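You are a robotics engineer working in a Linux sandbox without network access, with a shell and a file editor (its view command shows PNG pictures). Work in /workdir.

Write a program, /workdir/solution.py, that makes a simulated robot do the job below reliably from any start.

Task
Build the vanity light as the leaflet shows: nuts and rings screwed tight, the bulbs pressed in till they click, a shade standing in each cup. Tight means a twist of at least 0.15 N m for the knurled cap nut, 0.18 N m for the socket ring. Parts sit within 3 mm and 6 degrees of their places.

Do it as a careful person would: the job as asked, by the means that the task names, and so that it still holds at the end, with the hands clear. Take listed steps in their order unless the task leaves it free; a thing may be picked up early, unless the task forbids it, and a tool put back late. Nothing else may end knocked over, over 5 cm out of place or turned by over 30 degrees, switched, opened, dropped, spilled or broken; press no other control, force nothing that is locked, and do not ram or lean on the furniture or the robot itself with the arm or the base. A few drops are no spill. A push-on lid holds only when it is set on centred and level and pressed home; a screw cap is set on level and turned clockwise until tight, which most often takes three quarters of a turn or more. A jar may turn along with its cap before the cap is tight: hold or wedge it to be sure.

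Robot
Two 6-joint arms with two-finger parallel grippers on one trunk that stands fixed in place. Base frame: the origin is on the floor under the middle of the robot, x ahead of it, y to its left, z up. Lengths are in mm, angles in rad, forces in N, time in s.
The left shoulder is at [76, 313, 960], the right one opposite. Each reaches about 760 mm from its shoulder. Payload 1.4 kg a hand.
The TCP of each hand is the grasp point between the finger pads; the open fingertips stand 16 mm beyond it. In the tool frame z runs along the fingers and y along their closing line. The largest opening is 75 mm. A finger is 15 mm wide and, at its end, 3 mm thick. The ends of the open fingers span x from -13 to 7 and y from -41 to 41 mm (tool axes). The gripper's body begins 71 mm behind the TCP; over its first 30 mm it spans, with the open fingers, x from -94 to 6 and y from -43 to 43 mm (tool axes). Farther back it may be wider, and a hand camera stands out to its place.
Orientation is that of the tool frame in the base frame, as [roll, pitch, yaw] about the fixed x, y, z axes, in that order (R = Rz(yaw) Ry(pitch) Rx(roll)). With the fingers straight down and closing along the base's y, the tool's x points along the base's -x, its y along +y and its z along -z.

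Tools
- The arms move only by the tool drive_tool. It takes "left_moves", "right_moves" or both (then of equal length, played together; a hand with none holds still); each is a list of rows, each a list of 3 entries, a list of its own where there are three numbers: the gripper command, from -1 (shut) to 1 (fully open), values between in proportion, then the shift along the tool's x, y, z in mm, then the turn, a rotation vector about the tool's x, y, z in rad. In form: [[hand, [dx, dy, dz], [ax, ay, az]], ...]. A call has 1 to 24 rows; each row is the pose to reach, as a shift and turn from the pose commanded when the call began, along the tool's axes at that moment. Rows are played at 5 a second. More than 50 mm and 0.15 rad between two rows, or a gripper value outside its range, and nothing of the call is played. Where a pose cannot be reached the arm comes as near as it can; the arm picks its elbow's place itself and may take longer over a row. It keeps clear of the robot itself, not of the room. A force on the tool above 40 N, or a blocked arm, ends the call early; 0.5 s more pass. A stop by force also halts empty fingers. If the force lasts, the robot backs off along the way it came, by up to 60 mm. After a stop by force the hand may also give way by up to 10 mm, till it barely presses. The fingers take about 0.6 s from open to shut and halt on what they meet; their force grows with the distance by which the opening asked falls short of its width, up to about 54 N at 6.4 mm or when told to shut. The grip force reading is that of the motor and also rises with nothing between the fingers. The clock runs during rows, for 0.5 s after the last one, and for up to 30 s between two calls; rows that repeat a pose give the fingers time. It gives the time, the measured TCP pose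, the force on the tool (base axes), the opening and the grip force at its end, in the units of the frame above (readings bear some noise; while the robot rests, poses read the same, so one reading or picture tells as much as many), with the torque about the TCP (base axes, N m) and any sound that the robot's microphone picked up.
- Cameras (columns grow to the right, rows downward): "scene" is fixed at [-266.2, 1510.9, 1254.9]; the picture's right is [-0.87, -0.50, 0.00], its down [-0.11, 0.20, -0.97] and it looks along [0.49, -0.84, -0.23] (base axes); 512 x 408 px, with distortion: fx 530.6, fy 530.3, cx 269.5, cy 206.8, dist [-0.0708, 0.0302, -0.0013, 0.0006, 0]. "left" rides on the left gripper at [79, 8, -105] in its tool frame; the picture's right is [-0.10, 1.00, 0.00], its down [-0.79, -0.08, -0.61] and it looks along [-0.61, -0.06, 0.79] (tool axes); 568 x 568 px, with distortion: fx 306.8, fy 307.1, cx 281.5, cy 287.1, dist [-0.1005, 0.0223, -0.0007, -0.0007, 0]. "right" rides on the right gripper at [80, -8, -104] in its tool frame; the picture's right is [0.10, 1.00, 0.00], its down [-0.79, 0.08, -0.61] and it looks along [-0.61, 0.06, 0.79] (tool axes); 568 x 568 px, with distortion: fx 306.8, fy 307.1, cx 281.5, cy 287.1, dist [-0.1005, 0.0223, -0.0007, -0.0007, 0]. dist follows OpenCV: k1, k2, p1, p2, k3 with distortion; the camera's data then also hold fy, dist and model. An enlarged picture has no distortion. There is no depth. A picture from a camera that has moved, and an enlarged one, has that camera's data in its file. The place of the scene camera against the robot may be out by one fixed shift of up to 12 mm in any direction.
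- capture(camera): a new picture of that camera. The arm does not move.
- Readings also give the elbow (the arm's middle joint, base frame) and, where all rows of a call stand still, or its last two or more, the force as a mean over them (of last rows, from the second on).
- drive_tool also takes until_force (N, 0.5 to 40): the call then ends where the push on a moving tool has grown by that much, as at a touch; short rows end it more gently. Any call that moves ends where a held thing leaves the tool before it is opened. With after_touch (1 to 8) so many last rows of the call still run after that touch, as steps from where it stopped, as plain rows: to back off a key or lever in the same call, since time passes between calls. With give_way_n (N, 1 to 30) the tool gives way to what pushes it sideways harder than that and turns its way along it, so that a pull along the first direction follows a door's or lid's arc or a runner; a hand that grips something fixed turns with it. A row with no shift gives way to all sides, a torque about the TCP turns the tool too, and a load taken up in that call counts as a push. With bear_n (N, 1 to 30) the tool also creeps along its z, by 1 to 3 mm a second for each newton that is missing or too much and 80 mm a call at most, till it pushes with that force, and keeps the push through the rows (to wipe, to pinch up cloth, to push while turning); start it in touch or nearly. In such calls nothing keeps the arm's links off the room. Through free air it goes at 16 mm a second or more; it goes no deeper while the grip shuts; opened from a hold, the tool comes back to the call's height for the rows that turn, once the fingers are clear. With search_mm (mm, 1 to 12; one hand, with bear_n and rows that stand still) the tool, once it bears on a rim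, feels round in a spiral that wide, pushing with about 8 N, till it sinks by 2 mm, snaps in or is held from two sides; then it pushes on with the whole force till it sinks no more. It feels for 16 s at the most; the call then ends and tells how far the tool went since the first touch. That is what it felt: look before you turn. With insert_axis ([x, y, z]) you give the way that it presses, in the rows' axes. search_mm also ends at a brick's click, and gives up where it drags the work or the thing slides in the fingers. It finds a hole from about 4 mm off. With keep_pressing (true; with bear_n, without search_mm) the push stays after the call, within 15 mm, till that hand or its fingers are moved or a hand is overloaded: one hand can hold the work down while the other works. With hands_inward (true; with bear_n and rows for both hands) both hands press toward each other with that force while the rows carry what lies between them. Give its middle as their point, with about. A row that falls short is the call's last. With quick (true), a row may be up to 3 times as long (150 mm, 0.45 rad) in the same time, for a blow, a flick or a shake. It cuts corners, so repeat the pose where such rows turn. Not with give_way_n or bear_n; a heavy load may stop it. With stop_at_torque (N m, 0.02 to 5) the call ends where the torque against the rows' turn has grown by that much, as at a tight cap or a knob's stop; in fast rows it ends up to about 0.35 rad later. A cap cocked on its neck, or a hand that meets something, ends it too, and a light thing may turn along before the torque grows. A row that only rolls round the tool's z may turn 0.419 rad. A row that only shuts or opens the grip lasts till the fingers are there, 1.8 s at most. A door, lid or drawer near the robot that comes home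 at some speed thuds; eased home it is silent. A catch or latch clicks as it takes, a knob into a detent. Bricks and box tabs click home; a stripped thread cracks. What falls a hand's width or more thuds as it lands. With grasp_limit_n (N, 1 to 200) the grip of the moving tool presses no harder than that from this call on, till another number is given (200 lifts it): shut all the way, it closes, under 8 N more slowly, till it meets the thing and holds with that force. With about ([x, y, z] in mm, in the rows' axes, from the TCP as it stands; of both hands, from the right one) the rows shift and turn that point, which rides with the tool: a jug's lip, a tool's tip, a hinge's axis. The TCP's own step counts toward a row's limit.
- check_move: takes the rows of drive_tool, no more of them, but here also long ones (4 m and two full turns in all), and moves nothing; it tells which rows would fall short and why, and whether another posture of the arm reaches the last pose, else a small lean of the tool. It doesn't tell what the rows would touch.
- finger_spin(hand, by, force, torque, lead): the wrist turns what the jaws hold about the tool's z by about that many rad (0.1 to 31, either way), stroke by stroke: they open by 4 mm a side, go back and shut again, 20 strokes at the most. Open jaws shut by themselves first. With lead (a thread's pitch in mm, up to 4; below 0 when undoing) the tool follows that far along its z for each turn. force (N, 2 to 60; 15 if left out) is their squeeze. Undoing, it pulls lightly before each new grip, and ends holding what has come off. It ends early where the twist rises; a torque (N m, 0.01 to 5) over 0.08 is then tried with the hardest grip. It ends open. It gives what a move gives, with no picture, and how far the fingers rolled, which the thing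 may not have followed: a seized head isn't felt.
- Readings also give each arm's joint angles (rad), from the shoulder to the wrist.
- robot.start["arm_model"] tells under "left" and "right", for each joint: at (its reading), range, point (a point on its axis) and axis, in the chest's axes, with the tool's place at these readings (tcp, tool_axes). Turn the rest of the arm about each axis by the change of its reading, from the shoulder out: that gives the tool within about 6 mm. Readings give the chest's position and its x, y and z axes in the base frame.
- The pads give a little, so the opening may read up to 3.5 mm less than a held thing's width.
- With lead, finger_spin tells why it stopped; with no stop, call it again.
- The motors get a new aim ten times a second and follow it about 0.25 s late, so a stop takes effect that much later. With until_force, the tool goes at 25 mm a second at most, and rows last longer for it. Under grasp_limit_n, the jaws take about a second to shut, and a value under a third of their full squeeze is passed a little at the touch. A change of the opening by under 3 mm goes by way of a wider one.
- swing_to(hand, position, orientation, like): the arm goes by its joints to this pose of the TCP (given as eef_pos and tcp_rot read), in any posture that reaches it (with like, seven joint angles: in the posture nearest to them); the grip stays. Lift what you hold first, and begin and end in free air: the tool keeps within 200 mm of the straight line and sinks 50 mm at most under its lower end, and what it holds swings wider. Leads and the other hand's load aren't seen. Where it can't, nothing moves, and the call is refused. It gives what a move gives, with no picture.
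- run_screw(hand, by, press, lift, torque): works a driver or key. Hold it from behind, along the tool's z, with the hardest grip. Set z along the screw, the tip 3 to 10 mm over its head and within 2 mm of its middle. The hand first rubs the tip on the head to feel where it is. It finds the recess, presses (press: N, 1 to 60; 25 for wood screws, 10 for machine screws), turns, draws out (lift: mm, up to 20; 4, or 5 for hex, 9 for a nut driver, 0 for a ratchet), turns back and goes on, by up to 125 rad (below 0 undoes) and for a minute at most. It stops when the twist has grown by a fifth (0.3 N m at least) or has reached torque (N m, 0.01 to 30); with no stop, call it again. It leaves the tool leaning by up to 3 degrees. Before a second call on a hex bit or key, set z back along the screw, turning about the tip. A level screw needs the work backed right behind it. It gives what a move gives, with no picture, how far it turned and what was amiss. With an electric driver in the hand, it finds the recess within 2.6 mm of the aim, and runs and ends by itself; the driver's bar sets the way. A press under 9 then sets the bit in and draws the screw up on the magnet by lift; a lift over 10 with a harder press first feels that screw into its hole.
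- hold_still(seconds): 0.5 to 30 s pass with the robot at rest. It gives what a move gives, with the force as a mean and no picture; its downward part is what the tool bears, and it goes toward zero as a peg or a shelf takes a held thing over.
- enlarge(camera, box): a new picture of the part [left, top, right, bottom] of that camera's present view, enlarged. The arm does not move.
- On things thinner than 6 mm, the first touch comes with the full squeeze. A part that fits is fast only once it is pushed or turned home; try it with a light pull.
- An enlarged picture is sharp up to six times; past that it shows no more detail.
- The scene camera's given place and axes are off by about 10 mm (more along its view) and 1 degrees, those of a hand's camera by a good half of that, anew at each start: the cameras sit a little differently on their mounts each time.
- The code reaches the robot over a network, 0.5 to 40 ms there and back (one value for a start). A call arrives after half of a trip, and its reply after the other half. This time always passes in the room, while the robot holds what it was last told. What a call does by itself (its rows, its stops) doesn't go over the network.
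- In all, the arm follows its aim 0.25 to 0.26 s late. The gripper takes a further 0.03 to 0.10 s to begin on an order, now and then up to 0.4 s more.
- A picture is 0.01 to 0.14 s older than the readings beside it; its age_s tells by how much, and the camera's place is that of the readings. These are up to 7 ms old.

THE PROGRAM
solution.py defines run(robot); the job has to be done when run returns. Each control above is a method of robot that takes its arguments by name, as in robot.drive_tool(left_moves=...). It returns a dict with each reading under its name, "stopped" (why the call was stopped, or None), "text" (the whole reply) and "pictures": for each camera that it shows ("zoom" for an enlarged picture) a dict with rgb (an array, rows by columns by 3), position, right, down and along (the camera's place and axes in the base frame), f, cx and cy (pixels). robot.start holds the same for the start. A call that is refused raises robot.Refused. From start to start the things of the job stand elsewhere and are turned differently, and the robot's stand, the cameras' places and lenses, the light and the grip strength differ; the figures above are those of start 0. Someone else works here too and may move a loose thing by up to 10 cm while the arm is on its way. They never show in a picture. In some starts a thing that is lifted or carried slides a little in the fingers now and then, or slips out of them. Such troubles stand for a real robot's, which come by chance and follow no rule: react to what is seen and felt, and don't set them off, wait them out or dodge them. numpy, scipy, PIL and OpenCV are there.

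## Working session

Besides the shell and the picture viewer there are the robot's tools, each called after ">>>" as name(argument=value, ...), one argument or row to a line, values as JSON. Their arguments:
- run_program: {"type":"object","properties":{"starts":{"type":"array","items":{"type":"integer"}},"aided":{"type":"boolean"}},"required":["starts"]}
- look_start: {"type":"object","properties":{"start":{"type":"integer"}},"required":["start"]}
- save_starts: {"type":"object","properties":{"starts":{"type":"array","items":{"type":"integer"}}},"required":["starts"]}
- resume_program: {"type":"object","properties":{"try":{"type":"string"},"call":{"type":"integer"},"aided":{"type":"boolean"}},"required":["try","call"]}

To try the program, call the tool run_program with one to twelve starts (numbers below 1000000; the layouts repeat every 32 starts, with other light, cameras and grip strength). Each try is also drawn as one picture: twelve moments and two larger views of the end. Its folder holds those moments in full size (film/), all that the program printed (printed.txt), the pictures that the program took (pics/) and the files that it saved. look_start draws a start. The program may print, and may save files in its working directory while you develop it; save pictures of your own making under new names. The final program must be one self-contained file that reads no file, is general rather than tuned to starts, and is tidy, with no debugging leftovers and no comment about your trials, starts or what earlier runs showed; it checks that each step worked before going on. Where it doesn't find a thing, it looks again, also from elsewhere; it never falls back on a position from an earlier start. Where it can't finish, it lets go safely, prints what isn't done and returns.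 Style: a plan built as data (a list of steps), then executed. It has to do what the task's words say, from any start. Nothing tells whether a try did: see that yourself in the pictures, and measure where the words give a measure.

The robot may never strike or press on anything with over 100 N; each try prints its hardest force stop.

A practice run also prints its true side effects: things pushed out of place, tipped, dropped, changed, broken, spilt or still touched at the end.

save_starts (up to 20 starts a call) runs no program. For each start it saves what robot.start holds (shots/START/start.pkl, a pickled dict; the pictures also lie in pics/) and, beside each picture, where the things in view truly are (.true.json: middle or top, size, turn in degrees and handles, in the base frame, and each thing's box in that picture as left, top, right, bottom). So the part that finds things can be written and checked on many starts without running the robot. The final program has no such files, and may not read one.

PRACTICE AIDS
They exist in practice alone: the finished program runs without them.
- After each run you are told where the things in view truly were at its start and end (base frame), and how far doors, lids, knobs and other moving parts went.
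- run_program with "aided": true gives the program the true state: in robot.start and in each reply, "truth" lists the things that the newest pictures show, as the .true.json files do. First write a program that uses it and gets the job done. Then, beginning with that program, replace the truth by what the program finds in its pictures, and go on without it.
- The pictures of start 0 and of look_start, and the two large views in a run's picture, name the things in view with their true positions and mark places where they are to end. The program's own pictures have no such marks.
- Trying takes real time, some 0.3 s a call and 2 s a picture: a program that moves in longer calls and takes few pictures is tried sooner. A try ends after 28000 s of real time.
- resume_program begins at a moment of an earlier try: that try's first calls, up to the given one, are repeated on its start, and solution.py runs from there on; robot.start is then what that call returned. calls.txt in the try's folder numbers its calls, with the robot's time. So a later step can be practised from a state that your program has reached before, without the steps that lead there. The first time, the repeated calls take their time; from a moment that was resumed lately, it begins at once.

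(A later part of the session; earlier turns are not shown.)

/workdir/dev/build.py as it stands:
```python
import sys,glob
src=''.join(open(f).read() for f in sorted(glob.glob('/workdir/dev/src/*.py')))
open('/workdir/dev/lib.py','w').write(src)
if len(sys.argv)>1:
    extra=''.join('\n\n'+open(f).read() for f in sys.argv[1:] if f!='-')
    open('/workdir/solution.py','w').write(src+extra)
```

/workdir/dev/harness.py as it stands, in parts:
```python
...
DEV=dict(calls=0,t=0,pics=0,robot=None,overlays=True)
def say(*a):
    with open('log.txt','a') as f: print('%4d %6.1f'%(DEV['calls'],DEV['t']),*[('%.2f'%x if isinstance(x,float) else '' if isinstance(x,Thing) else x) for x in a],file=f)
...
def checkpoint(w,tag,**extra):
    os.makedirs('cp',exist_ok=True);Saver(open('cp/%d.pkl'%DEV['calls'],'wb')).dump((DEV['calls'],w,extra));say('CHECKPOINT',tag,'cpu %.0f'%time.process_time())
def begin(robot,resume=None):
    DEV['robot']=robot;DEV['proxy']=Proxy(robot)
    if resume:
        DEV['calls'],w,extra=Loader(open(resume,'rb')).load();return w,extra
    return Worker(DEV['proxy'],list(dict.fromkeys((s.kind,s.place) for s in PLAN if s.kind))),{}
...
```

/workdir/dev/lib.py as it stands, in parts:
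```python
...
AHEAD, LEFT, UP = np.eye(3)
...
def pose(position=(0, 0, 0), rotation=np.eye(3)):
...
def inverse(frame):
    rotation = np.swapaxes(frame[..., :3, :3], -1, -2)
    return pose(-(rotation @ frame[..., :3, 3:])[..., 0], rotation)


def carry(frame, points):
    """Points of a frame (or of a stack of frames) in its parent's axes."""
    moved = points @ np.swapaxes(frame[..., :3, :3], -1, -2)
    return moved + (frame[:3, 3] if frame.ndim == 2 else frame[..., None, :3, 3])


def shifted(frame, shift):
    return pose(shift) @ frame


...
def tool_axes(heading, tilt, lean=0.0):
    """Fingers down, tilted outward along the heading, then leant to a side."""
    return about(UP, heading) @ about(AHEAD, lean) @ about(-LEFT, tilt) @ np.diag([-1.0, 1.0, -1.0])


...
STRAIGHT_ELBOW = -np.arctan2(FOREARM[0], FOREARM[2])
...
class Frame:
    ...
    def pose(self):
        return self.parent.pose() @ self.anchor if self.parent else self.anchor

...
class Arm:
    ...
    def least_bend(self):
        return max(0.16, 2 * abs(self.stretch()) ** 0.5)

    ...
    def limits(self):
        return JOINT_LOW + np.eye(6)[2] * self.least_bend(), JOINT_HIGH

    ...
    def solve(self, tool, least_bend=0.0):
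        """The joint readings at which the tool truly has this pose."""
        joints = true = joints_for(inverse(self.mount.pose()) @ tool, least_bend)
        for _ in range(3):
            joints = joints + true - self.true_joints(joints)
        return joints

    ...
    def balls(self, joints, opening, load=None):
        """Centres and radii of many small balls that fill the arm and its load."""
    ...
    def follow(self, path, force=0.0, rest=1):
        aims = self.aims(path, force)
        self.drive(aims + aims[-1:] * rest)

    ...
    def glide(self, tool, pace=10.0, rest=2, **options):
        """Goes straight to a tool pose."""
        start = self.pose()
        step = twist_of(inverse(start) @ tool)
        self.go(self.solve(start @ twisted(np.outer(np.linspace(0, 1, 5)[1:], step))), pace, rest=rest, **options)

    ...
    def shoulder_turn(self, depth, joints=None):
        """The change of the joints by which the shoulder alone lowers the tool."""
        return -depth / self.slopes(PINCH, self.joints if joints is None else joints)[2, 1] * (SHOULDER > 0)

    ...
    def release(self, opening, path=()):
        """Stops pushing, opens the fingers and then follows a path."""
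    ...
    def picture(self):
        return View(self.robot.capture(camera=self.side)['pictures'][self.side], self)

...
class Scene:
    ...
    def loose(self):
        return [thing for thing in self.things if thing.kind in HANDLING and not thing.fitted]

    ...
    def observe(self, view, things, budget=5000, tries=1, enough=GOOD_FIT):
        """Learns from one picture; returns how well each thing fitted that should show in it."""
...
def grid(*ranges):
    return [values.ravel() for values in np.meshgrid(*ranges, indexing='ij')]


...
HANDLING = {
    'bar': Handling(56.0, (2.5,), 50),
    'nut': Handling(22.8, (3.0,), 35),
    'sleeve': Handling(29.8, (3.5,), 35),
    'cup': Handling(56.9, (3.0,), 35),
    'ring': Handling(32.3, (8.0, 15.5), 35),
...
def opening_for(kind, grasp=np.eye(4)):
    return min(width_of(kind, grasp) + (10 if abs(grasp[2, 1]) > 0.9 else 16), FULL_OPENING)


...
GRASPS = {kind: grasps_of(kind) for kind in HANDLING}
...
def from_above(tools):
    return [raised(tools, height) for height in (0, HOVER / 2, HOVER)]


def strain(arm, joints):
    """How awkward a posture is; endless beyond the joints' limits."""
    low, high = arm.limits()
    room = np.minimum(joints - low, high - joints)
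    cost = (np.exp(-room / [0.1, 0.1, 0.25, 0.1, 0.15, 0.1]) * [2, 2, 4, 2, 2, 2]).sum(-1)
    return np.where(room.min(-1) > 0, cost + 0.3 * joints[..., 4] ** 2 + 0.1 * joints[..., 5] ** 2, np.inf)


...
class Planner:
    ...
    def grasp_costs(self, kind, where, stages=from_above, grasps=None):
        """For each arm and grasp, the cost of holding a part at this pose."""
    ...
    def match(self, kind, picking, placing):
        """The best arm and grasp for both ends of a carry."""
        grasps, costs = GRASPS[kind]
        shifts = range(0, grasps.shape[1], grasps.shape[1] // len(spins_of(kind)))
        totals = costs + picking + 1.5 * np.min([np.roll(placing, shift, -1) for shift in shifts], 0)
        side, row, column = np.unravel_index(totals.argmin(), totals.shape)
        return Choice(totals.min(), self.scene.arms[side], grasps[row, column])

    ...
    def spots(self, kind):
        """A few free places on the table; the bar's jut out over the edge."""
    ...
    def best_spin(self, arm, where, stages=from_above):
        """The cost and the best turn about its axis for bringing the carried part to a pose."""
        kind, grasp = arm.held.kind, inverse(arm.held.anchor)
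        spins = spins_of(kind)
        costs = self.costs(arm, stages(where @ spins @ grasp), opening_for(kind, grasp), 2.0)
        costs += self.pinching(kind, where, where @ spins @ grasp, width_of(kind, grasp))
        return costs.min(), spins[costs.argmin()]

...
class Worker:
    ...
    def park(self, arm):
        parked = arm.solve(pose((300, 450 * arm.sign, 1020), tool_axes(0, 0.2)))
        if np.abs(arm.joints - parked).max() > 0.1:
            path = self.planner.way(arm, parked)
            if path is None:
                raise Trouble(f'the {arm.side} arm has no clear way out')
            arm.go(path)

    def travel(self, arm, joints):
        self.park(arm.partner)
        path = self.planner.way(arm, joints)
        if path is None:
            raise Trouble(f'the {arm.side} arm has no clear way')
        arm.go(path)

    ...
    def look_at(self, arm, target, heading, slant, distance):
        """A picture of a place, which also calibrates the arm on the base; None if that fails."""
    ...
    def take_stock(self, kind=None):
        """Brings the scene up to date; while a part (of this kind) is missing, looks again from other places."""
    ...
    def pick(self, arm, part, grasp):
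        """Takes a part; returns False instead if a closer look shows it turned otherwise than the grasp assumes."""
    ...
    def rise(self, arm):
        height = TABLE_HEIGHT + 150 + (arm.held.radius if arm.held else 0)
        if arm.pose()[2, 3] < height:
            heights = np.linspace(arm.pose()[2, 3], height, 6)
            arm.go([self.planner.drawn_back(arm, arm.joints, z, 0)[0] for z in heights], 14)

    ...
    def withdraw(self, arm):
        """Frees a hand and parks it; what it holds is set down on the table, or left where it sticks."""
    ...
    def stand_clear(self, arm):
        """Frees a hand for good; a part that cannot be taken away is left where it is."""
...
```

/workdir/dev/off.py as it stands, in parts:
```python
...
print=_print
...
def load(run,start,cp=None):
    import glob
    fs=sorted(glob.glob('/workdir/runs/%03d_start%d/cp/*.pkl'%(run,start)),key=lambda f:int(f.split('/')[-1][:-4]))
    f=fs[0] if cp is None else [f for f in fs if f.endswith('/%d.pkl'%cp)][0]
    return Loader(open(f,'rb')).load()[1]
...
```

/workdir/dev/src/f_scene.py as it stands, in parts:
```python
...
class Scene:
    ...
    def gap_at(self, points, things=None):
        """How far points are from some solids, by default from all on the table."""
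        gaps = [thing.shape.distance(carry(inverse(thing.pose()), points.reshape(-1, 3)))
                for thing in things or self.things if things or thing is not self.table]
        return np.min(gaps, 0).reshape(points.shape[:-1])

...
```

View /workdir/view/m.png

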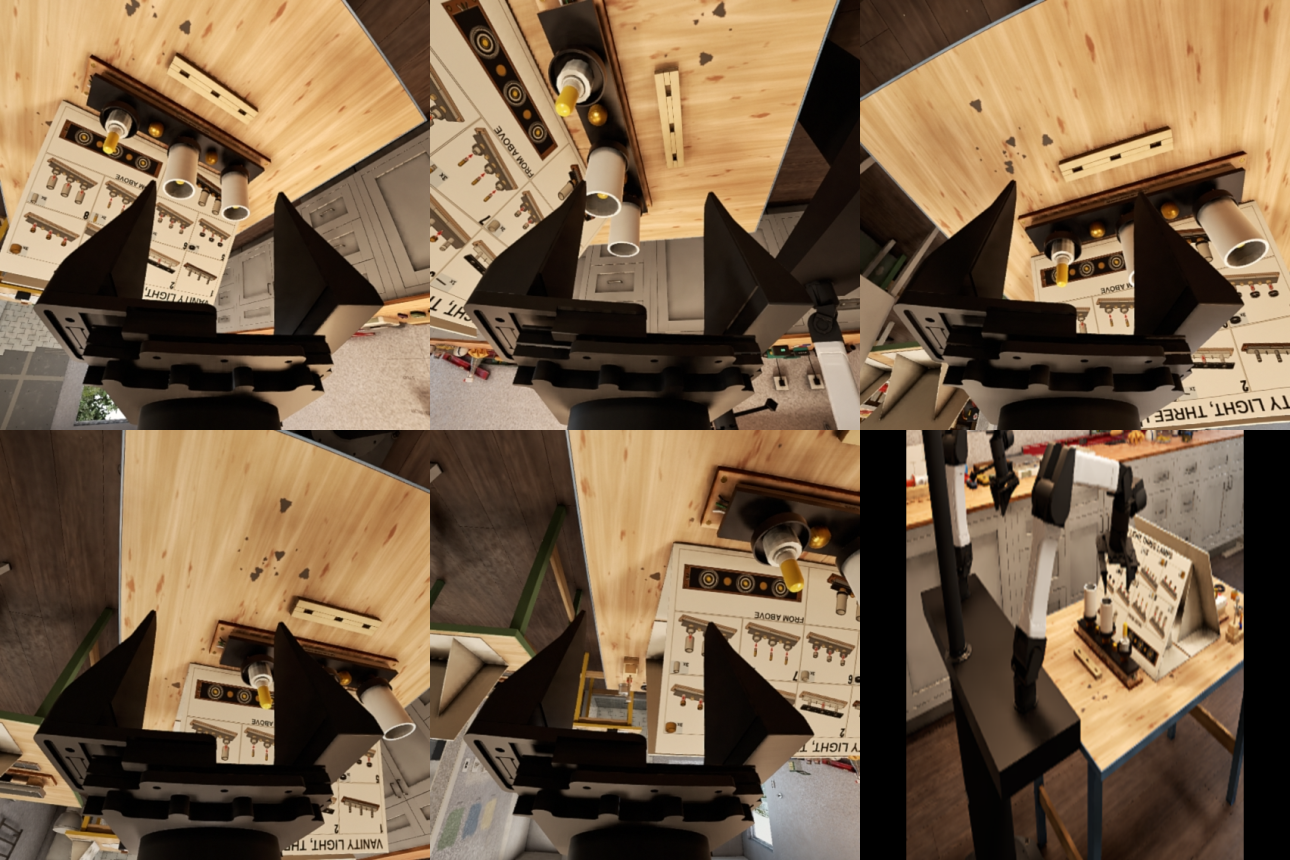

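```bash
cd /workdir/dev/tmp; cat > a1.py <<'EOF'
exec(open('/workdir/dev/off.py').read())
w=load(49,25);s=w.scene;P=w.planner
print([(t.kind,t.pose()[:3,3].round().tolist()) for t in s.things if t.kind in('ring','base','right leaflet','left leaflet','table','bulb','shade')])
ring=max((t for t in s.things if t.kind=='ring'),key=lambda t:t.pose()[0,3]);arm=s.arms[1]
print('mount',arm.mount.pose()[:3,3],'least',arm.least_bend(),'lim',arm.limits())
G=GRASPS['ring'][0];tools=ring.pose()@G
tilt,tip,back=grid(np.arange(-14,15)*0.15,HANDLING['ring'].heights,(0,))
J=arm.solve(np.array(from_above(tools)));st=strain(arm,J).max(0)
for r,c in zip(*np.nonzero(np.isfinite(st))):
    if tools[r,c,2,2]>0.05: continue
    gaps={}
    for t in s.things:
        if t is ring: continue
        g=min((s.gap_at(arm.balls(j,opening_for('ring'))[0],[t])-arm.balls(j,opening_for('ring'))[1]).min() for j in J[:,r,c])
        if g<6: gaps[t.kind]=round(float(g),1)
    print('tilt %.2f tip %.0f head %.0f z %.2f strain %.1f bend %.2f'%(tilt[r],tip[r],np.degrees(np.arctan2(tools[r,c,1,2],tools[r,c,0,2])),tools[r,c,2,2],st[r,c],(J[:,r,c,2]-STRAIGHT_ELBOW).min()),gaps)
EOF
python3 a1.py | head -70; sed -n '/^def leaflet_shape/,/^def hand_shape/p' ../src/b_shapes.py; sed -n '/def clearance/,$p' ../src/f_scene.py
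```

```text
[('base', [589.0, 18.0, 740.0]), ('shade', [502.0, -91.0, 740.0]), ('shade', [478.0, -168.0, 740.0]), ('shade', [548.0, -271.0, 740.0]), ('ring', [433.0, 92.0, 740.0]), ('ring', [359.0, -276.0, 740.0]), ('ring', [782.0, -238.0, 740.0]), ('bulb', [534.0, -186.0, 740.0]), ('bulb', [474.0, -250.0, 740.0]), ('bulb', [547.0, 95.0, 740.0]), ('table', [309.0, 19.0, 740.0]), ('left leaflet', [648.0, 204.0, 738.0]), ('right leaflet', [651.0, -146.0, 742.0])]
mount [  58.32 -298.97  958.02] least 0.16 lim (array([-1.9 , -1.45, -1.17, -3.04, -1.47, -2.  ]), array([ 1.9 ,  1.95,  1.35, -0.1 ,  1.47,  2.  ]))
tilt 1.05 tip 16 head -0 z -0.50 strain 4.0 bend 0.17 {'table': -10.2}
tilt 1.05 tip 16 head 10 z -0.50 strain 4.0 bend 0.16 {'table': -10.2}
tilt 1.20 tip 8 head -0 z -0.36 strain 0.9 bend 0.55 {'table': -39.2}
tilt 1.20 tip 8 head 10 z -0.36 strain 0.9 bend 0.55 {'table': -39.2}
tilt 1.20 tip 8 head 20 z -0.36 strain 1.3 bend 0.46 {'table': -39.2}
tilt 1.20 tip 8 head 30 z -0.36 strain 3.9 bend 0.18 {'table': -38.1}
tilt 1.20 tip 8 head -20 z -0.36 strain 3.6 bend 0.20 {'table': -39.2}
tilt 1.20 tip 8 head -10 z -0.36 strain 1.2 bend 0.46 {'table': -39.2}
tilt 1.20 tip 16 head -0 z -0.36 strain 0.8 bend 0.56 {'table': -31.7}
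tilt 1.20 tip 16 head 10 z -0.36 strain 0.8 bend 0.56 {'table': -31.7}
tilt 1.20 tip 16 head 20 z -0.36 strain 1.2 bend 0.47 {'table': -31.7}
tilt 1.20 tip 16 head 30 z -0.36 strain 3.3 bend 0.22 {'table': -31.7}
tilt 1.20 tip 16 head -20 z -0.36 strain 3.1 bend 0.23 {'table': -31.7}
tilt 1.20 tip 16 head -10 z -0.36 strain 1.2 bend 0.48 {'table': -31.7}
tilt 1.35 tip 8 head -0 z -0.22 strain 0.5 bend 0.68 {'shade': -13.7, 'table': -40.2}
tilt 1.35 tip 8 head 10 z -0.22 strain 0.5 bend 0.68 {'shade': -18.9, 'table': -40.2}
tilt 1.35 tip 8 head 20 z -0.22 strain 0.7 bend 0.61 {'shade': -12.2, 'table': -40.2}
tilt 1.35 tip 8 head 30 z -0.22 strain 1.5 bend 0.43 {'shade': -1.0, 'table': -40.2}
tilt 1.35 tip 8 head -20 z -0.22 strain 1.4 bend 0.44 {'table': -40.2}
tilt 1.35 tip 8 head -10 z -0.22 strain 0.7 bend 0.61 {'shade': -2.6, 'table': -40.2}
tilt 1.35 tip 16 head -0 z -0.22 strain 0.5 bend 0.70 {'shade': -8.3, 'table': -38.3}
tilt 1.35 tip 16 head 10 z -0.22 strain 0.5 bend 0.70 {'shade': -12.6, 'table': -38.3}
tilt 1.35 tip 16 head 20 z -0.22 strain 0.7 bend 0.63 {'shade': -5.0, 'table': -38.3}
tilt 1.35 tip 16 head 30 z -0.22 strain 1.4 bend 0.45 {'shade': 5.0, 'table': -38.3}
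tilt 1.35 tip 16 head -20 z -0.22 strain 1.3 bend 0.46 {'table': -38.3}
tilt 1.35 tip 16 head -10 z -0.22 strain 0.7 bend 0.63 {'shade': 3.4, 'table': -38.3}
tilt 1.50 tip 8 head -0 z -0.07 strain 0.5 bend 0.71 {'shade': -39.7, 'table': -40.2}
tilt 1.50 tip 8 head 10 z -0.07 strain 0.5 bend 0.71 {'shade': -40.3, 'table': -40.2}
tilt 1.50 tip 8 head 20 z -0.07 strain 0.7 bend 0.63 {'shade': -40.9, 'table': -40.2}
tilt 1.50 tip 8 head 30 z -0.07 strain 1.5 bend 0.45 {'shade': -15.8, 'table': -40.2}
tilt 1.50 tip 8 head -20 z -0.07 strain 1.4 bend 0.46 {'shade': -13.2, 'bulb': -12.6, 'table': -40.2}
tilt 1.50 tip 8 head -10 z -0.07 strain 0.7 bend 0.63 {'shade': -15.2, 'bulb': -2.9, 'table': -40.2}
tilt 1.50 tip 16 head -0 z -0.07 strain 0.4 bend 0.73 {'shade': -39.7, 'table': -38.3}
tilt 1.50 tip 16 head 10 z -0.07 strain 0.4 bend 0.73 {'shade': -40.3, 'table': -38.3}
tilt 1.50 tip 16 head 20 z -0.07 strain 0.6 bend 0.65 {'shade': -40.9, 'table': -38.3}
tilt 1.50 tip 16 head 30 z -0.07 strain 1.3 bend 0.48 {'shade': -15.8, 'table': -38.3}
tilt 1.50 tip 16 head -20 z -0.07 strain 1.2 bend 0.49 {'shade': -7.8, 'bulb': -5.6, 'table': -38.3}
tilt 1.50 tip 16 head -10 z -0.07 strain 0.6 bend 0.66 {'shade': -15.2, 'bulb': 2.5, 'table': -38.3}
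def leaflet_shape(side):
    """One half of the leaflet on its stand; its origin is the lower corner."""
    profile = [(0, 0), (150, 280), (450, 280), (450, 0)]
    half = Shape().solid(Hull([(x, y, z) for x, z in profile for y in (0, -side * 240)]))
    return half.line((0, 0, 0), (107, 0, 200), 40).line((0, 0, 1), (0, -side * 80, 1), 24)


def fingers_shape():
    """The outline of the open fingers as their own camera sees it, in tool axes."""
    fingers = Shape()
    corners = np.array([(-36.2, 0, -26), (-16, 0, 4.6), (-5.5, 0, 16), (7, 0, 16),
                        (7, 2.3, 16), (7, 7.1, -10.6), (7, 13.3, -26)])
    for side in (-1, 1):
        outline = (corners + 37.5 * LEFT) * [1, side, 1]
        for start, end, count in zip(outline, outline[1:], (14, 6, 4, 1, 16, 8)):
            fingers.line(start, end, count)
    return fingers.solid(Tube(1, -80, -79))


SHAPES = {
    'fingers': fingers_shape(),
    'base': base_shape(),
    'table': table_shape(),
    'left leaflet': leaflet_shape(1),
    'right leaflet': leaflet_shape(-1),
    'rack': Shape().box(78, 14.9, 0, RACK_TOP, (24, 8, 3)),
    'bar': bar_shape(),
    'nut': (Shape().circle(9.9, 0).circle(11.15, 1.5).wall(11.3, 1.5, 14.1)
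            .solid(Tube(11.3, 1.5, 14.1)).dome(10.7, 14.1, 5.2)),
    'sleeve': Shape().tube(14.9, 11.26, SLEEVE_HEIGHT),
    'cup': Shape().tube(28.45, 26.3, 15.85).circle(11.3, CUP_FLOOR).solid(Tube(28, 0, CUP_FLOOR, 11.3)),
    'ring': Shape().tube(16.15, 10.83, 25.6),
    'bulb': bulb_shape(),
    'shade': Shape().tube(24.54, 20.8, 84.6),
}
FOOT_RADIUS = {'nut': 11.4, 'sleeve': 14.9, 'cup': 28.5, 'ring': 16.2, 'bulb': 7.9, 'shade': 24.6}
TWO_WAY = ('sleeve', 'ring', 'shade')  # these look the same upside down
BOUNDS = {kind: shape.bounds() for kind, shape in SHAPES.items()}

# A finger in tool axes, level by level: z, x of its back edge, thickness.
FINGER = np.array([(16, -5, 3), (11, -10, 3.6), (5, -15, 4.8), (-2, -22, 6.6), (-10, -29, 9), (-19, -37, 12),
                   (-29, -45, 16), (-40, -59, 21), (-52, -88, 25), (-64, -95, 25)], float)
FINGER_FRONT = 7.0
PINCH = np.array([-1.0, 0.0, 8.0])  # where the axis of a held part crosses the pads
FULL_OPENING = 75.0


def hand_balls():
    """Balls that fill a hand: x, y, z, radius, and the side of the finger they move with."""
    balls = []
    for z, back, thickness in FINGER:
        along = np.linspace(back, FINGER_FRONT, int((FINGER_FRONT - back) / 14) + 3)
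        for side in (-1, 1):
            balls += [(x, side * thickness, z, 0, side) for x in along]
            balls += [(x, 0, z, 0, side) for x in (back, FINGER_FRONT)]
    balls += [(x, y, -83, 15, 0) for x in np.linspace(-82, -6, 5) for y in np.linspace(-31, 31, 4)]
    balls += [(-44, 0, z, 35, 0) for z in (-110, -140, -170)]
    balls += [(x, 0, -112, 7, 0) for x in (0, 15, 30, 45, 60)]
    return np.array(balls + [(81, 0, -108, 20, 0)], float)


HAND_BALLS = hand_balls()
SPARE_ROOM = np.clip(-HAND_BALLS[:, 2] / 25, 0, 3)  # the hand is known best at its fingertips


def hand_shape(opening):
    def clearance(self, arm, joints, opening, load=None, company=True):
        """The least gap between an arm and all else, for each set of joints.

        `load` holds points of a carried part in tool axes; `company` says if the other arm counts.
        """
        things = [thing for thing in self.things if thing is not arm.held]
        middles, reaches = np.array([thing.middle() for thing in things]), [thing.radius for thing in things]
        other_centres, other_radii = arm.partner.bulk(arm.partner.joints)
        result = []
        for some in np.array_split(joints, len(joints) // 150 + 1):
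            centres, radii = arm.balls(some, opening, load)
            points, radii = centres.reshape(-1, 3), np.tile(radii, len(some))
            gaps = np.minimum(ROBOT_BODY.distance(points) - radii, FAR_ENOUGH)
            if company:
                gaps = np.minimum(gaps, (cdist(points, other_centres) - other_radii).min(1) - radii - ELBOW_ROOM)
            for thing, near in zip(things, cdist(middles, points) - radii < np.add(reaches, FAR_ENOUGH)[:, None]):
                if near.any():
                    gap = thing.shape.distance(carry(inverse(thing.pose()), points[near])) - radii[near]
                    gaps[near] = np.minimum(gaps[near], gap + TOUCHABLE.get(thing.kind, 0))
            result.append(gaps.reshape(centres.shape[:2]).min(1))
        refused = 150 * cdist(joints, arm.refused).min(1, initial=np.inf) - 15
        return np.minimum(np.concatenate(result), refused)
```

```bash
cd /workdir/dev; grep -n "^TOUCHABLE\|^FAR_ENOUGH\|^ELBOW_ROOM\|^def tool_axes" -A3 src/*.py | head -24; cat > x22.py <<'EOF'
def cam_test(w):
    s=w.scene;arm=s.arms[1]
    for tilt in (1.1,1.3):
        best=None
        for x in range(450,760,20):
            for y in range(-420,150,20):
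                for hd in (-0.4,0,0.4):
                    T=pose((x,y,740),tool_axes(hd,tilt))
                    T=shifted(T,(740+30-carry(T,np.array([81,0,-108.]))[2])*UP)
                    c=carry(T,np.array([81,0,-108.]))
                    if c[0]<s.table.pose()[0,3]+30 or abs(c[1]-s.base.pose()[1,3])>310: continue
                    J=arm.solve(np.array([T,shifted(T,-26*UP)]))
                    if not np.isfinite(strain(arm,J)).all(): continue
                    B,R=arm.balls(J,40);g=(s.gap_at(B)-R).min()-strain(arm,J).max()
                    if best is None or g>best[0]: best=(g,T)
        g,T=best;say('spot',g,T[:3,3]);arm.grip=40
        w.travel(arm,arm.solve(shifted(T,60*UP)));s.observe(arm.picture(),[s.base]+s.loose(),tries=3)
        arm.glide(T);j0=arm.joints.copy()
        for d in range(2,34,2):
            arm.follow([j0+arm.shoulder_turn(d,j0)],rest=2)
            say('CAM',tilt,d,'lens',arm.camera.pose()[2,3]-s.base.pose()[2,3],'ball',carry(arm.pose(),np.array([81,0,-108.]))[2]-s.base.pose()[2,3],'tcp',arm.pose()[2,3]-740,arm.reply['right_contact_force'],arm.reply['right_wrist_torque'])
            if arm.reply['right_contact_force'][2]>12: break
        arm.glide(shifted(T,60*UP))
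    w.park(arm)
def drop_test(w,kind,heights):
    s=w.scene
    for H,part in zip(heights,[p for p in s.loose() if p.kind==kind]):
        try:
            spot=w.planner.spots(kind)[0]
            cost,arm,grasp=w.planner.match(kind,w.planner.grasp_costs(kind,part.pose()),w.planner.grasp_costs(kind,shifted(spot,H*UP)))
            if not np.isfinite(cost): continue
            while not w.pick(arm,part,grasp): pass
            c,spin=w.planner.best_spin(arm,shifted(spot,H*UP))
            w.travel(arm,arm.solve(shifted(spot,H*UP)@spin@inverse(part.anchor)))
            arm.held=None;s.things.remove(part);arm.release(75);DEV['proxy'].hold_still(seconds=3)
            w.rise(arm);w.look_at(arm,spot[:3,3],0,0.3,350)
            say('DROPPED',kind,H,spot[:3,3].round(),[(t['centre'],t['tilt']) for t in DEV['truth'] if t['name'].endswith(kind)])
        except Trouble as t:
            say('T',t)
            for arm in s.arms: w.withdraw(arm)
@guarded
def run(robot):
    w,_=begin(robot);n=int(os.getcwd().split('start')[-1])
    w.take_stock();checkpoint(w,'stock')
    if n%32==25: cam_test(w)
    elif n==22: drop_test(w,'bulb',(80,130,180))
    else: drop_test(w,'shade',{21:(60,100,150),53:(80,125,180),54:(150,150,150)}[n])
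    for arm in w.scene.arms: w.stand_clear(arm)
EOF
python3 build.py harness.py x22.py
```

```text
src/a_geometry.py:102:def tool_axes(heading, tilt, lean=0.0):
src/a_geometry.py-103-    """Fingers down, tilted outward along the heading, then leant to a side."""
src/a_geometry.py-104-    return about(UP, heading) @ about(AHEAD, lean) @ about(-LEFT, tilt) @ np.diag([-1.0, 1.0, -1.0])
src/a_geometry.py-105-
--
src/f_scene.py:8:FAR_ENOUGH, ELBOW_ROOM = 30.0, 15.0
src/f_scene.py:9:TOUCHABLE = {'table': 3.0, 'base': 1.0, 'bar': 3.0, 'rack': 1.0, 'cup': 1.0}  # a near miss of these is less grave
src/f_scene.py-10-ROBOT_BODY = Hull(corners_of((-200, -500, 0), (166, 500, 862)))
src/f_scene.py-11-
src/f_scene.py-12-
```

>>> run_program(
  starts=[25,57,21,53,54,22],
  aided=true,
)

```text
start 25: the program ran to its end; ended at 144 s after 81 calls; force stops 0; side effects: none; picture: runs/050_start25/film.png
truly, at the start (base frame, mm): cover bar middle [362.0, -34.0, 744.0], turned -89.0 degrees; stem sleeve middle [503.0, 304.0, 750.0], turned 120.0 degrees; shade cup middle [354.0, 262.0, 748.0], turned 3.0 degrees; opal shade middle [480.0, -167.0, 782.0], turned 87.0 degrees; stem sleeve middle [530.0, 32.0, 750.0], turned 47.0 degrees; shade cup middle [421.0, 186.0, 748.0], turned 98.0 degrees; opal shade middle [504.0, -90.0, 782.0], turned 4.0 degrees; stem sleeve middle [579.0, 325.0, 750.0], turned 180.0 degrees; shade cup middle [516.0, 199.0, 748.0], turned 137.0 degrees; knurled cap nut middle [418.0, 283.0, 749.0], turned 30.0 degrees; knurled cap nut middle [432.0, -98.0, 749.0], turned -83.0 degrees; socket ring middle [362.0, -275.0, 753.0], turned 136.0 degrees; capsule bulb middle [548.0, 97.0, 766.0], turned -36.0 degrees; socket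 ring middle [434.0, 94.0, 753.0], turned -40.0 degrees; capsule bulb middle [537.0, -185.0, 766.0], turned 139.0 degrees; socket ring middle [785.0, -235.0, 753.0], turned -123.0 degrees
truly, at the end (base frame, mm): cover bar middle [362.0, -34.0, 744.0], turned -89.0 degrees; stem sleeve middle [503.0, 304.0, 750.0], turned 120.0 degrees; shade cup middle [354.0, 262.0, 748.0], turned 3.0 degrees; opal shade middle [480.0, -167.0, 782.0], turned 87.0 degrees; stem sleeve middle [530.0, 32.0, 750.0], turned 47.0 degrees; shade cup middle [421.0, 186.0, 748.0], turned 98.0 degrees; opal shade middle [504.0, -90.0, 782.0], turned 4.0 degrees; stem sleeve middle [579.0, 325.0, 750.0], turned 180.0 degrees; shade cup middle [516.0, 199.0, 748.0], turned 137.0 degrees; opal shade middle [551.0, -270.0, 782.0], turned -47.0 degrees; knurled cap nut middle [418.0, 283.0, 749.0], turned 30.0 degrees; knurled cap nut middle [432.0, -98.0, 749.0], turned -83.0 degrees; socket ring middle [362.0, -275.0, 753.0], turned 136.0 degrees; capsule bulb middle [548.0, 97.0, 766.0], turned -36.0 degrees; socket ring middle [434.0, 94.0, 753.0], turned -40.0 degrees; capsule bulb middle [537.0, -185.0, 766.0], turned 139.0 degrees

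start 57: the program ran to its end; ended at 144 s after 81 calls; force stops 0; side effects: none; picture: runs/050_start57/film.png
truly, at the start (base frame, mm): cover bar middle [362.0, -34.0, 744.0], turned -89.0 degrees; stem sleeve middle [503.0, 304.0, 750.0], turned 120.0 degrees; shade cup middle [354.0, 262.0, 748.0], turned 3.0 degrees; opal shade middle [480.0, -167.0, 782.0], turned 87.0 degrees; stem sleeve middle [530.0, 32.0, 750.0], turned 47.0 degrees; shade cup middle [421.0, 186.0, 748.0], turned 98.0 degrees; opal shade middle [504.0, -90.0, 782.0], turned 4.0 degrees; stem sleeve middle [579.0, 325.0, 750.0], turned 180.0 degrees; shade cup middle [516.0, 199.0, 748.0], turned 137.0 degrees; opal shade middle [551.0, -270.0, 782.0], turned -47.0 degrees; knurled cap nut middle [418.0, 283.0, 749.0], turned 30.0 degrees; knurled cap nut middle [432.0, -98.0, 749.0], turned -83.0 degrees; socket ring middle [362.0, -275.0, 753.0], turned 136.0 degrees; capsule bulb middle [548.0, 97.0, 766.0], turned -36.0 degrees; socket ring middle [434.0, 94.0, 753.0], turned -40.0 degrees; capsule bulb middle [537.0, -185.0, 766.0], turned 139.0 degrees
truly, at the end (base frame, mm): cover bar middle [362.0, -34.0, 744.0], turned -89.0 degrees; stem sleeve middle [503.0, 304.0, 750.0], turned 120.0 degrees; shade cup middle [354.0, 262.0, 748.0], turned 3.0 degrees; opal shade middle [480.0, -167.0, 782.0], turned 87.0 degrees; stem sleeve middle [530.0, 32.0, 750.0], turned 47.0 degrees; shade cup middle [421.0, 186.0, 748.0], turned 98.0 degrees; opal shade middle [504.0, -90.0, 782.0], turned 4.0 degrees; stem sleeve middle [579.0, 325.0, 750.0], turned 180.0 degrees; shade cup middle [516.0, 199.0, 748.0], turned 137.0 degrees; opal shade middle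 [551.0, -270.0, 782.0], turned -47.0 degrees; knurled cap nut middle [418.0, 283.0, 749.0], turned 30.0 degrees; knurled cap nut middle [432.0, -98.0, 749.0], turned -83.0 degrees; socket ring middle [362.0, -275.0, 753.0], turned 136.0 degrees; capsule bulb middle [548.0, 97.0, 766.0], turned -36.0 degrees; socket ring middle [434.0, 94.0, 753.0], turned -40.0 degrees; capsule bulb middle [537.0, -185.0, 766.0], turned 139.0 degrees

start 21: the program ran to its end; ended at 181 s after 90 calls; force stops 0; side effects: light shade broken; picture: runs/050_start21/film.png
truly, at the start (base frame, mm): cover bar middle [278.0, -130.0, 744.0], turned -90.0 degrees; stem sleeve middle [248.0, 172.0, 750.0], turned 158.0 degrees; shade cup middle [328.0, 115.0, 748.0], turned -63.0 degrees; opal shade middle [339.0, -418.0, 782.0], turned -98.0 degrees; stem sleeve middle [353.0, 39.0, 750.0], turned -116.0 degrees; shade cup middle [432.0, 117.0, 748.0], turned -15.0 degrees; opal shade middle [490.0, -448.0, 782.0], turned 97.0 degrees; stem sleeve middle [557.0, 204.0, 750.0], turned 90.0 degrees; shade cup middle [571.0, 137.0, 748.0], turned -111.0 degrees; opal shade middle [567.0, -436.0, 782.0], turned -56.0 degrees; knurled cap nut middle [350.0, -234.0, 749.0], turned -147.0 degrees; knurled cap nut middle [528.0, -323.0, 749.0], turned 125.0 degrees; socket ring middle [383.0, -315.0, 753.0], turned 130.0 degrees; capsule bulb middle [606.0, -371.0, 766.0], turned -156.0 degrees; socket ring middle [344.0, -129.0, 753.0], turned -21.0 degrees; capsule bulb middle [423.0, -418.0, 766.0], turned -145.0 degrees
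truly, at the end (base frame, mm): cover bar middle [278.0, -130.0, 744.0], turned -90.0 degrees; shade cup middle [318.0, 117.0, 748.0], turned -67.0 degrees; opal shade middle [3770.0, 8819.0, -60023.0], turned -95.0 degrees; stem sleeve middle [353.0, 39.0, 750.0], turned -116.0 degrees; shade cup middle [428.0, 128.0, 748.0], turned -17.0 degrees; opal shade middle [432.0, 72.0, 764.0], turned 115.0 degrees; stem sleeve middle [557.0, 204.0, 750.0], turned 90.0 degrees; shade cup middle [571.0, 137.0, 748.0], turned -111.0 degrees; opal shade middle [415.0, -14.0, 764.0], turned 36.0 degrees; knurled cap nut middle [350.0, -234.0, 749.0], turned -147.0 degrees; knurled cap nut middle [528.0, -323.0, 749.0], turned 125.0 degrees; socket ring middle [383.0, -315.0, 753.0], turned 130.0 degrees; capsule bulb middle [606.0, -371.0, 766.0], turned -156.0 degrees; socket ring middle [344.0, -129.0, 753.0], turned -21.0 degrees; capsule bulb middle [423.0, -418.0, 766.0], turned -145.0 degrees; socket ring middle [261.0, -392.0, 753.0], turned -95.0 degrees

start 53: the program ran to its end; ended at 119 s after 64 calls; force stops 0; side effects: none; picture: runs/050_start53/film.png
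truly, at the start (base frame, mm): cover bar middle [278.0, -130.0, 744.0], turned -90.0 degrees; stem sleeve middle [248.0, 172.0, 750.0], turned 158.0 degrees; shade cup middle [328.0, 115.0, 748.0], turned -63.0 degrees; opal shade middle [339.0, -418.0, 782.0], turned -98.0 degrees; stem sleeve middle [353.0, 39.0, 750.0], turned -116.0 degrees; shade cup middle [432.0, 117.0, 748.0], turned -15.0 degrees; opal shade middle [490.0, -448.0, 782.0], turned 97.0 degrees; stem sleeve middle [557.0, 204.0, 750.0], turned 90.0 degrees; shade cup middle [571.0, 137.0, 748.0], turned -111.0 degrees; opal shade middle [567.0, -436.0, 782.0], turned -56.0 degrees; knurled cap nut middle [350.0, -234.0, 749.0], turned -147.0 degrees; knurled cap nut middle [528.0, -323.0, 749.0], turned 125.0 degrees; socket ring middle [383.0, -315.0, 753.0], turned 130.0 degrees; capsule bulb middle [606.0, -371.0, 766.0], turned -156.0 degrees; socket ring middle [344.0, -129.0, 753.0], turned -21.0 degrees; capsule bulb middle [423.0, -418.0, 766.0], turned -145.0 degrees
truly, at the end (base frame, mm): cover bar middle [278.0, -130.0, 744.0], turned -90.0 degrees; shade cup middle [328.0, 115.0, 748.0], turned -63.0 degrees; opal shade middle [339.0, -418.0, 782.0], turned -98.0 degrees; stem sleeve middle [353.0, 39.0, 750.0], turned -116.0 degrees; shade cup middle [432.0, 117.0, 748.0], turned -15.0 degrees; opal shade middle [499.0, -451.0, 782.0], turned 85.0 degrees; stem sleeve middle [557.0, 204.0, 750.0], turned 90.0 degrees; shade cup middle [571.0, 137.0, 748.0], turned -111.0 degrees; opal shade middle [567.0, -436.0, 782.0], turned -56.0 degrees; knurled cap nut middle [350.0, -234.0, 749.0], turned -147.0 degrees; knurled cap nut middle [528.0, -323.0, 749.0], turned 125.0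 degrees; socket ring middle [383.0, -315.0, 753.0], turned 130.0 degrees; capsule bulb middle [606.0, -371.0, 766.0], turned -156.0 degrees; socket ring middle [344.0, -129.0, 753.0], turned -21.0 degrees; capsule bulb middle [423.0, -418.0, 766.0], turned -145.0 degrees; socket ring middle [261.0, -392.0, 753.0], turned -95.0 degrees

start 54: the program ran to its end; ended at 196 s after 97 calls; force stops 0; side effects: none; picture: runs/050_start54/film.png
truly, at the start (base frame, mm): cover bar middle [366.0, -19.0, 744.0], turned -92.0 degrees; stem sleeve middle [439.0, -9.0, 750.0], turned -75.0 degrees; shade cup middle [440.0, 238.0, 748.0], turned -99.0 degrees; opal shade middle [465.0, -173.0, 782.0], turned 123.0 degrees; stem sleeve middle [358.0, 287.0, 750.0], turned -29.0 degrees; shade cup middle [533.0, 247.0, 748.0], turned -109.0 degrees; opal shade middle [572.0, -307.0, 782.0], turned -97.0 degrees; stem sleeve middle [485.0, 163.0, 750.0], turned -20.0 degrees; shade cup middle [630.0, 230.0, 748.0], turned -104.0 degrees; opal shade middle [751.0, -320.0, 782.0], turned -168.0 degrees; knurled cap nut middle [433.0, -97.0, 749.0], turned 100.0 degrees; socket ring middle [536.0, -211.0, 753.0], turned 103.0 degrees; capsule bulb middle [541.0, -68.0, 766.0], turned 25.0 degrees; socket ring middle [460.0, -319.0, 753.0], turned -122.0 degrees; capsule bulb middle [370.0, 209.0, 766.0], turned 161.0 degrees; socket ring middle [364.0, -267.0, 753.0], turned 108.0 degrees
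truly, at the end (base frame, mm): cover bar middle [366.0, -19.0, 744.0], turned -92.0 degrees; stem sleeve middle [439.0, -9.0, 750.0], turned -75.0 degrees; shade cup middle [440.0, 238.0, 748.0], turned -99.0 degrees; opal shade middle [423.0, 98.0, 782.0], turned 138.0 degrees; stem sleeve middle [358.0, 287.0, 750.0], turned -29.0 degrees; shade cup middle [533.0, 247.0, 748.0], turned -109.0 degrees; opal shade middle [497.0, 35.0, 778.0], turned 90.0 degrees; stem sleeve middle [484.0, 169.0, 750.0], turned -21.0 degrees; shade cup middle [630.0, 230.0, 748.0], turned -104.0 degrees; opal shade middle [492.0, 131.0, 765.0], turned 101.0 degrees; knurled cap nut middle [433.0, -97.0, 749.0], turned 100.0 degrees; socket ring middle [536.0, -211.0, 753.0], turned 103.0 degrees; capsule bulb middle [541.0, -68.0, 766.0], turned 25.0 degrees; socket ring middle [460.0, -319.0, 753.0], turned -122.0 degrees; capsule bulb middle [370.0, 209.0, 766.0], turned 161.0 degrees; socket ring middle [364.0, -267.0, 753.0], turned 108.0 degrees

start 22: the program ran to its end; ended at 226 s after 110 calls; force stops 0; side effects: none; picture: runs/050_start22/film.png
truly, at the start (base frame, mm): cover bar middle [366.0, -19.0, 744.0], turned -92.0 degrees; stem sleeve middle [439.0, -9.0, 750.0], turned -75.0 degrees; shade cup middle [440.0, 238.0, 748.0], turned -99.0 degrees; opal shade middle [465.0, -173.0, 782.0], turned 123.0 degrees; stem sleeve middle [358.0, 287.0, 750.0], turned -29.0 degrees; shade cup middle [533.0, 247.0, 748.0], turned -109.0 degrees; opal shade middle [572.0, -307.0, 782.0], turned -97.0 degrees; stem sleeve middle [485.0, 163.0, 750.0], turned -20.0 degrees; shade cup middle [630.0, 230.0, 748.0], turned -104.0 degrees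; opal shade middle [751.0, -320.0, 782.0], turned -168.0 degrees; knurled cap nut middle [723.0, 228.0, 749.0], turned 122.0 degrees; knurled cap nut middle [433.0, -97.0, 749.0], turned 100.0 degrees; socket ring middle [536.0, -211.0, 753.0], turned 103.0 degrees; capsule bulb middle [541.0, -68.0, 766.0], turned 25.0 degrees; socket ring middle [460.0, -319.0, 753.0], turned -122.0 degrees; capsule bulb middle [370.0, 209.0, 766.0], turned 161.0 degrees
truly, at the end (base frame, mm): cover bar middle [366.0, -19.0, 744.0], turned -92.0 degrees; stem sleeve middle [439.0, -10.0, 750.0], turned -75.0 degrees; shade cup middle [440.0, 238.0, 748.0], turned -99.0 degrees; opal shade middle [465.0, -173.0, 782.0], turned 123.0 degrees; stem sleeve middle [358.0, 287.0, 750.0], turned -29.0 degrees; shade cup middle [533.0, 247.0, 748.0], turned -109.0 degrees; opal shade middle [572.0, -307.0, 782.0], turned -97.0 degrees; stem sleeve middle [485.0, 163.0, 750.0], turned -20.0 degrees; shade cup middle [630.0, 230.0, 748.0], turned -104.0 degrees; opal shade middle [751.0, -320.0, 782.0], turned -168.0 degrees; knurled cap nut middle [723.0, 228.0, 749.0], turned 122.0 degrees; knurled cap nut middle [433.0, -97.0, 749.0], turned 100.0 degrees; socket ring middle [536.0, -211.0, 753.0], turned 103.0 degrees; capsule bulb middle [468.0, 46.0, 748.0], turned 25.0 degrees; socket ring middle [460.0, -319.0, 753.0], turned -122.0 degrees; capsule bulb middle [475.0, 101.0, 748.0], turned 125.0 degrees
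```

```bash
cd /workdir/runs; grep -ahE "DROPPED| T |TEXT|Error" 050_start{21,53,54,22}/log.txt | sed 's/\[ */[/g; s/  */ /g; s/\.0//g' | cut -c1-200; for s in 25 57; do echo == $s; grep -a "CAM" 050_start$s/log.txt | sed 's/\[ */[/g; s/  */ /g' | awk '$5>=8{print $4,$5,$7,$9,$11,$12,$13,$14}' | tr '\n' ';'; echo; done
```

```text
 59 122.5 DROPPED shade 60 [401. 24. 740.] [([339, -418, 782], 0), ([432, 71, 764], 90), ([567, -436, 782], 0)]
 74 148.7 DROPPED shade 100 [401. 24. 740.] [([339, -418, 782], 0), ([431, 73, 764], 90), ([415, -14, 765], 90)]
 86 170.7 TEXT drive_tool None heard: thud
 87 174.2 TEXT hold_still None heard: crash
 89 176.8 DROPPED shade 150 [402. 24. 740.] [([3770, 8819, -60023], 124), ([432, 72, 764], 90), ([415, -14, 764], 90)]
 49 94.5 TEXT drive_tool stopped in row 6 (right hand): the held thing left the tool; the commanded pose is now the measured one stopped in row 6 (right hand): the held thing left the tool; the comman
 51 95.9 T the right hand lost its hold
 57 105.8 T the shade is not where it should be
 62 114.9 T the shade is not where it should be
 63 130.7 TEXT drive_tool None heard: thud
 66 136.9 DROPPED shade 150 [458. 98. 740.] [([453, 95, 782], 0), ([572, -307, 782], 0), ([751, -320, 782], 0)]
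 81 164.3 DROPPED shade 150 [458. 98. 740.] [([453, 95, 782], 0), ([455, 96, 867], 0), ([751, -320, 782], 0)]
 96 191.6 DROPPED shade 150 [457. 96. 740.] [([423, 98, 782], 0), ([497, 35, 778], 90), ([492, 131, 765], 90)]
 74 155.7 DROPPED bulb 80 [457. 98. 740.] [([541, -68, 766], 0), ([457, 95, 766], 0)]
 92 191.2 DROPPED bulb 130 [456. 98. 740.] [([541, -68, 766], 0), ([456, 121, 748], 90)]
 106 216 TEXT drive_tool None heard: thud
 109 222.6 DROPPED bulb 180 [456. 98. 740.] [([468, 46, 748], 90), ([475, 101, 748], 90)]
== 25
1.10 8 27.37 31.25 53.81 [-6.1, -0.3, 2.3];1.10 10 24.89 28.80 50.68 [-5.9, -0.5, 2.5];1.10 12 21.98 25.90 47.34 [-9.1, -0.3, 2.4];1.10 14 21.57 25.51 46.75 [0.3, 0.0, 3.2];1.10 16 21.29 25.22 46.40 [-4.7, -0.7, 2.2];1.10 18 20.94 24.88 45.98 [-2.0, -0.1, 2.6];1.10 20 17.98 21.94 42.41 [-5.9, 0.3, 1.8];1.10 22 17.33 21.30 41.56 [-4.3, 0.7, 2.9];1.10 24 16.02 20.00 39.90 [-4.7, -0.4, 2.1];1.10 26 14.18 18.21 37.55 [-7.5, -0.6, 2.4];1.10 28 12.42 16.40 35.73 [-9.2, 0.0, 2.7];1.10 30 8.40 12.44 30.79 [-5.3, 0.9, 4.3];1.10 32 8.46 12.49 30.90 [-4.8, 0.6, 3.6];1.30 8 29.15 30.73 79.70 [-6.7, -0.9, 2.7];1.30 10 24.73 26.41 74.19 [0.1, -0.8, 1.5];1.30 12 24.87 26.54 74.45 [-7.7, -0.1, 2.1];1.30 14 24.22 25.90 73.73 [-6.7, -0.2, 3.0];1.30 16 23.22 24.90 72.52 [-8.0, -0.8, 2.3];1.30 18 22.87 24.55 72.47 [-5.8, 0.1, 2.5];1.30 20 20.18 21.87 69.07 [-9.1, -1.2, 2.5];1.30 22 19.63 21.33 68.32 [0.5, 0.0, 2.6];1.30 24 14.63 16.35 62.13 [-0.3, -0.4, 3.1];1.30 26 14.87 16.57 63.11 [-8.2, -0.3, 4.3];1.30 28 14.59 16.30 62.73 [1.6, 0.5, 4.6];1.30 30 14.51 16.21 62.66 [0.2, -0.1, 4.3];1.30 32 14.60 16.30 62.71 [1.1, -0.3, 5.9];
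== 57
1.10 8 24.93 30.83 53.64 [-4.7, 1.0, 2.1];1.10 10 23.08 28.99 51.29 [-6.3, -0.4, 2.6];1.10 12 18.46 24.33 45.12 [-0.2, 0.5, 1.8];1.10 14 18.90 24.80 45.90 [-9.2, -0.2, 2.9];1.10 16 17.56 23.44 44.35 [-8.7, 1.2, 1.7];1.10 18 16.18 22.06 42.65 [-9.2, 0.0, 1.8];1.10 20 14.53 20.42 40.67 [-4.9, 0.3, 1.7];1.10 22 13.35 19.22 39.19 [-6.7, 0.0, 2.5];1.10 24 12.13 18.02 37.74 [-7.0, 0.1, 2.1];1.10 26 10.18 16.05 35.33 [-4.8, 0.7, 2.2];1.10 28 7.77 13.65 32.46 [-4.9, -0.2, 2.1];1.10 30 6.92 12.77 31.51 [-2.1, 0.5, 1.7];1.10 32 6.71 12.58 31.07 [-4.6, 0.0, 4.9];1.30 8 22.39 27.72 76.16 [-1.5, 0.4, 2.4];1.30 10 22.09 27.41 75.85 [-2.2, -0.9, 1.6];1.30 12 20.79 26.10 74.20 [-2.9, -0.8, 2.3];1.30 14 19.47 24.78 72.71 [-1.9, 0.5, 2.0];1.30 16 16.06 21.36 68.52 [-0.6, 0.8, 3.0];1.30 18 15.96 21.26 68.49 [-6.6, -1.4, 3.4];1.30 20 12.91 18.19 64.53 [0.4, 0.0, 2.4];1.30 22 11.82 17.10 63.09 [-7.4, -1.3, 1.5];1.30 24 11.41 16.68 62.92 [-6.9, -0.9, 2.1];1.30 26 11.18 16.46 62.67 [0.3, 1.1, 3.9];1.30 28 10.82 16.10 62.24 [-2.2, 0.1, 5.2];1.30 30 10.71 15.98 62.20 [0.1, 0.1, 4.7];1.30 32 10.54 15.81 61.98 [0.9, 1.2, 5.5];
```

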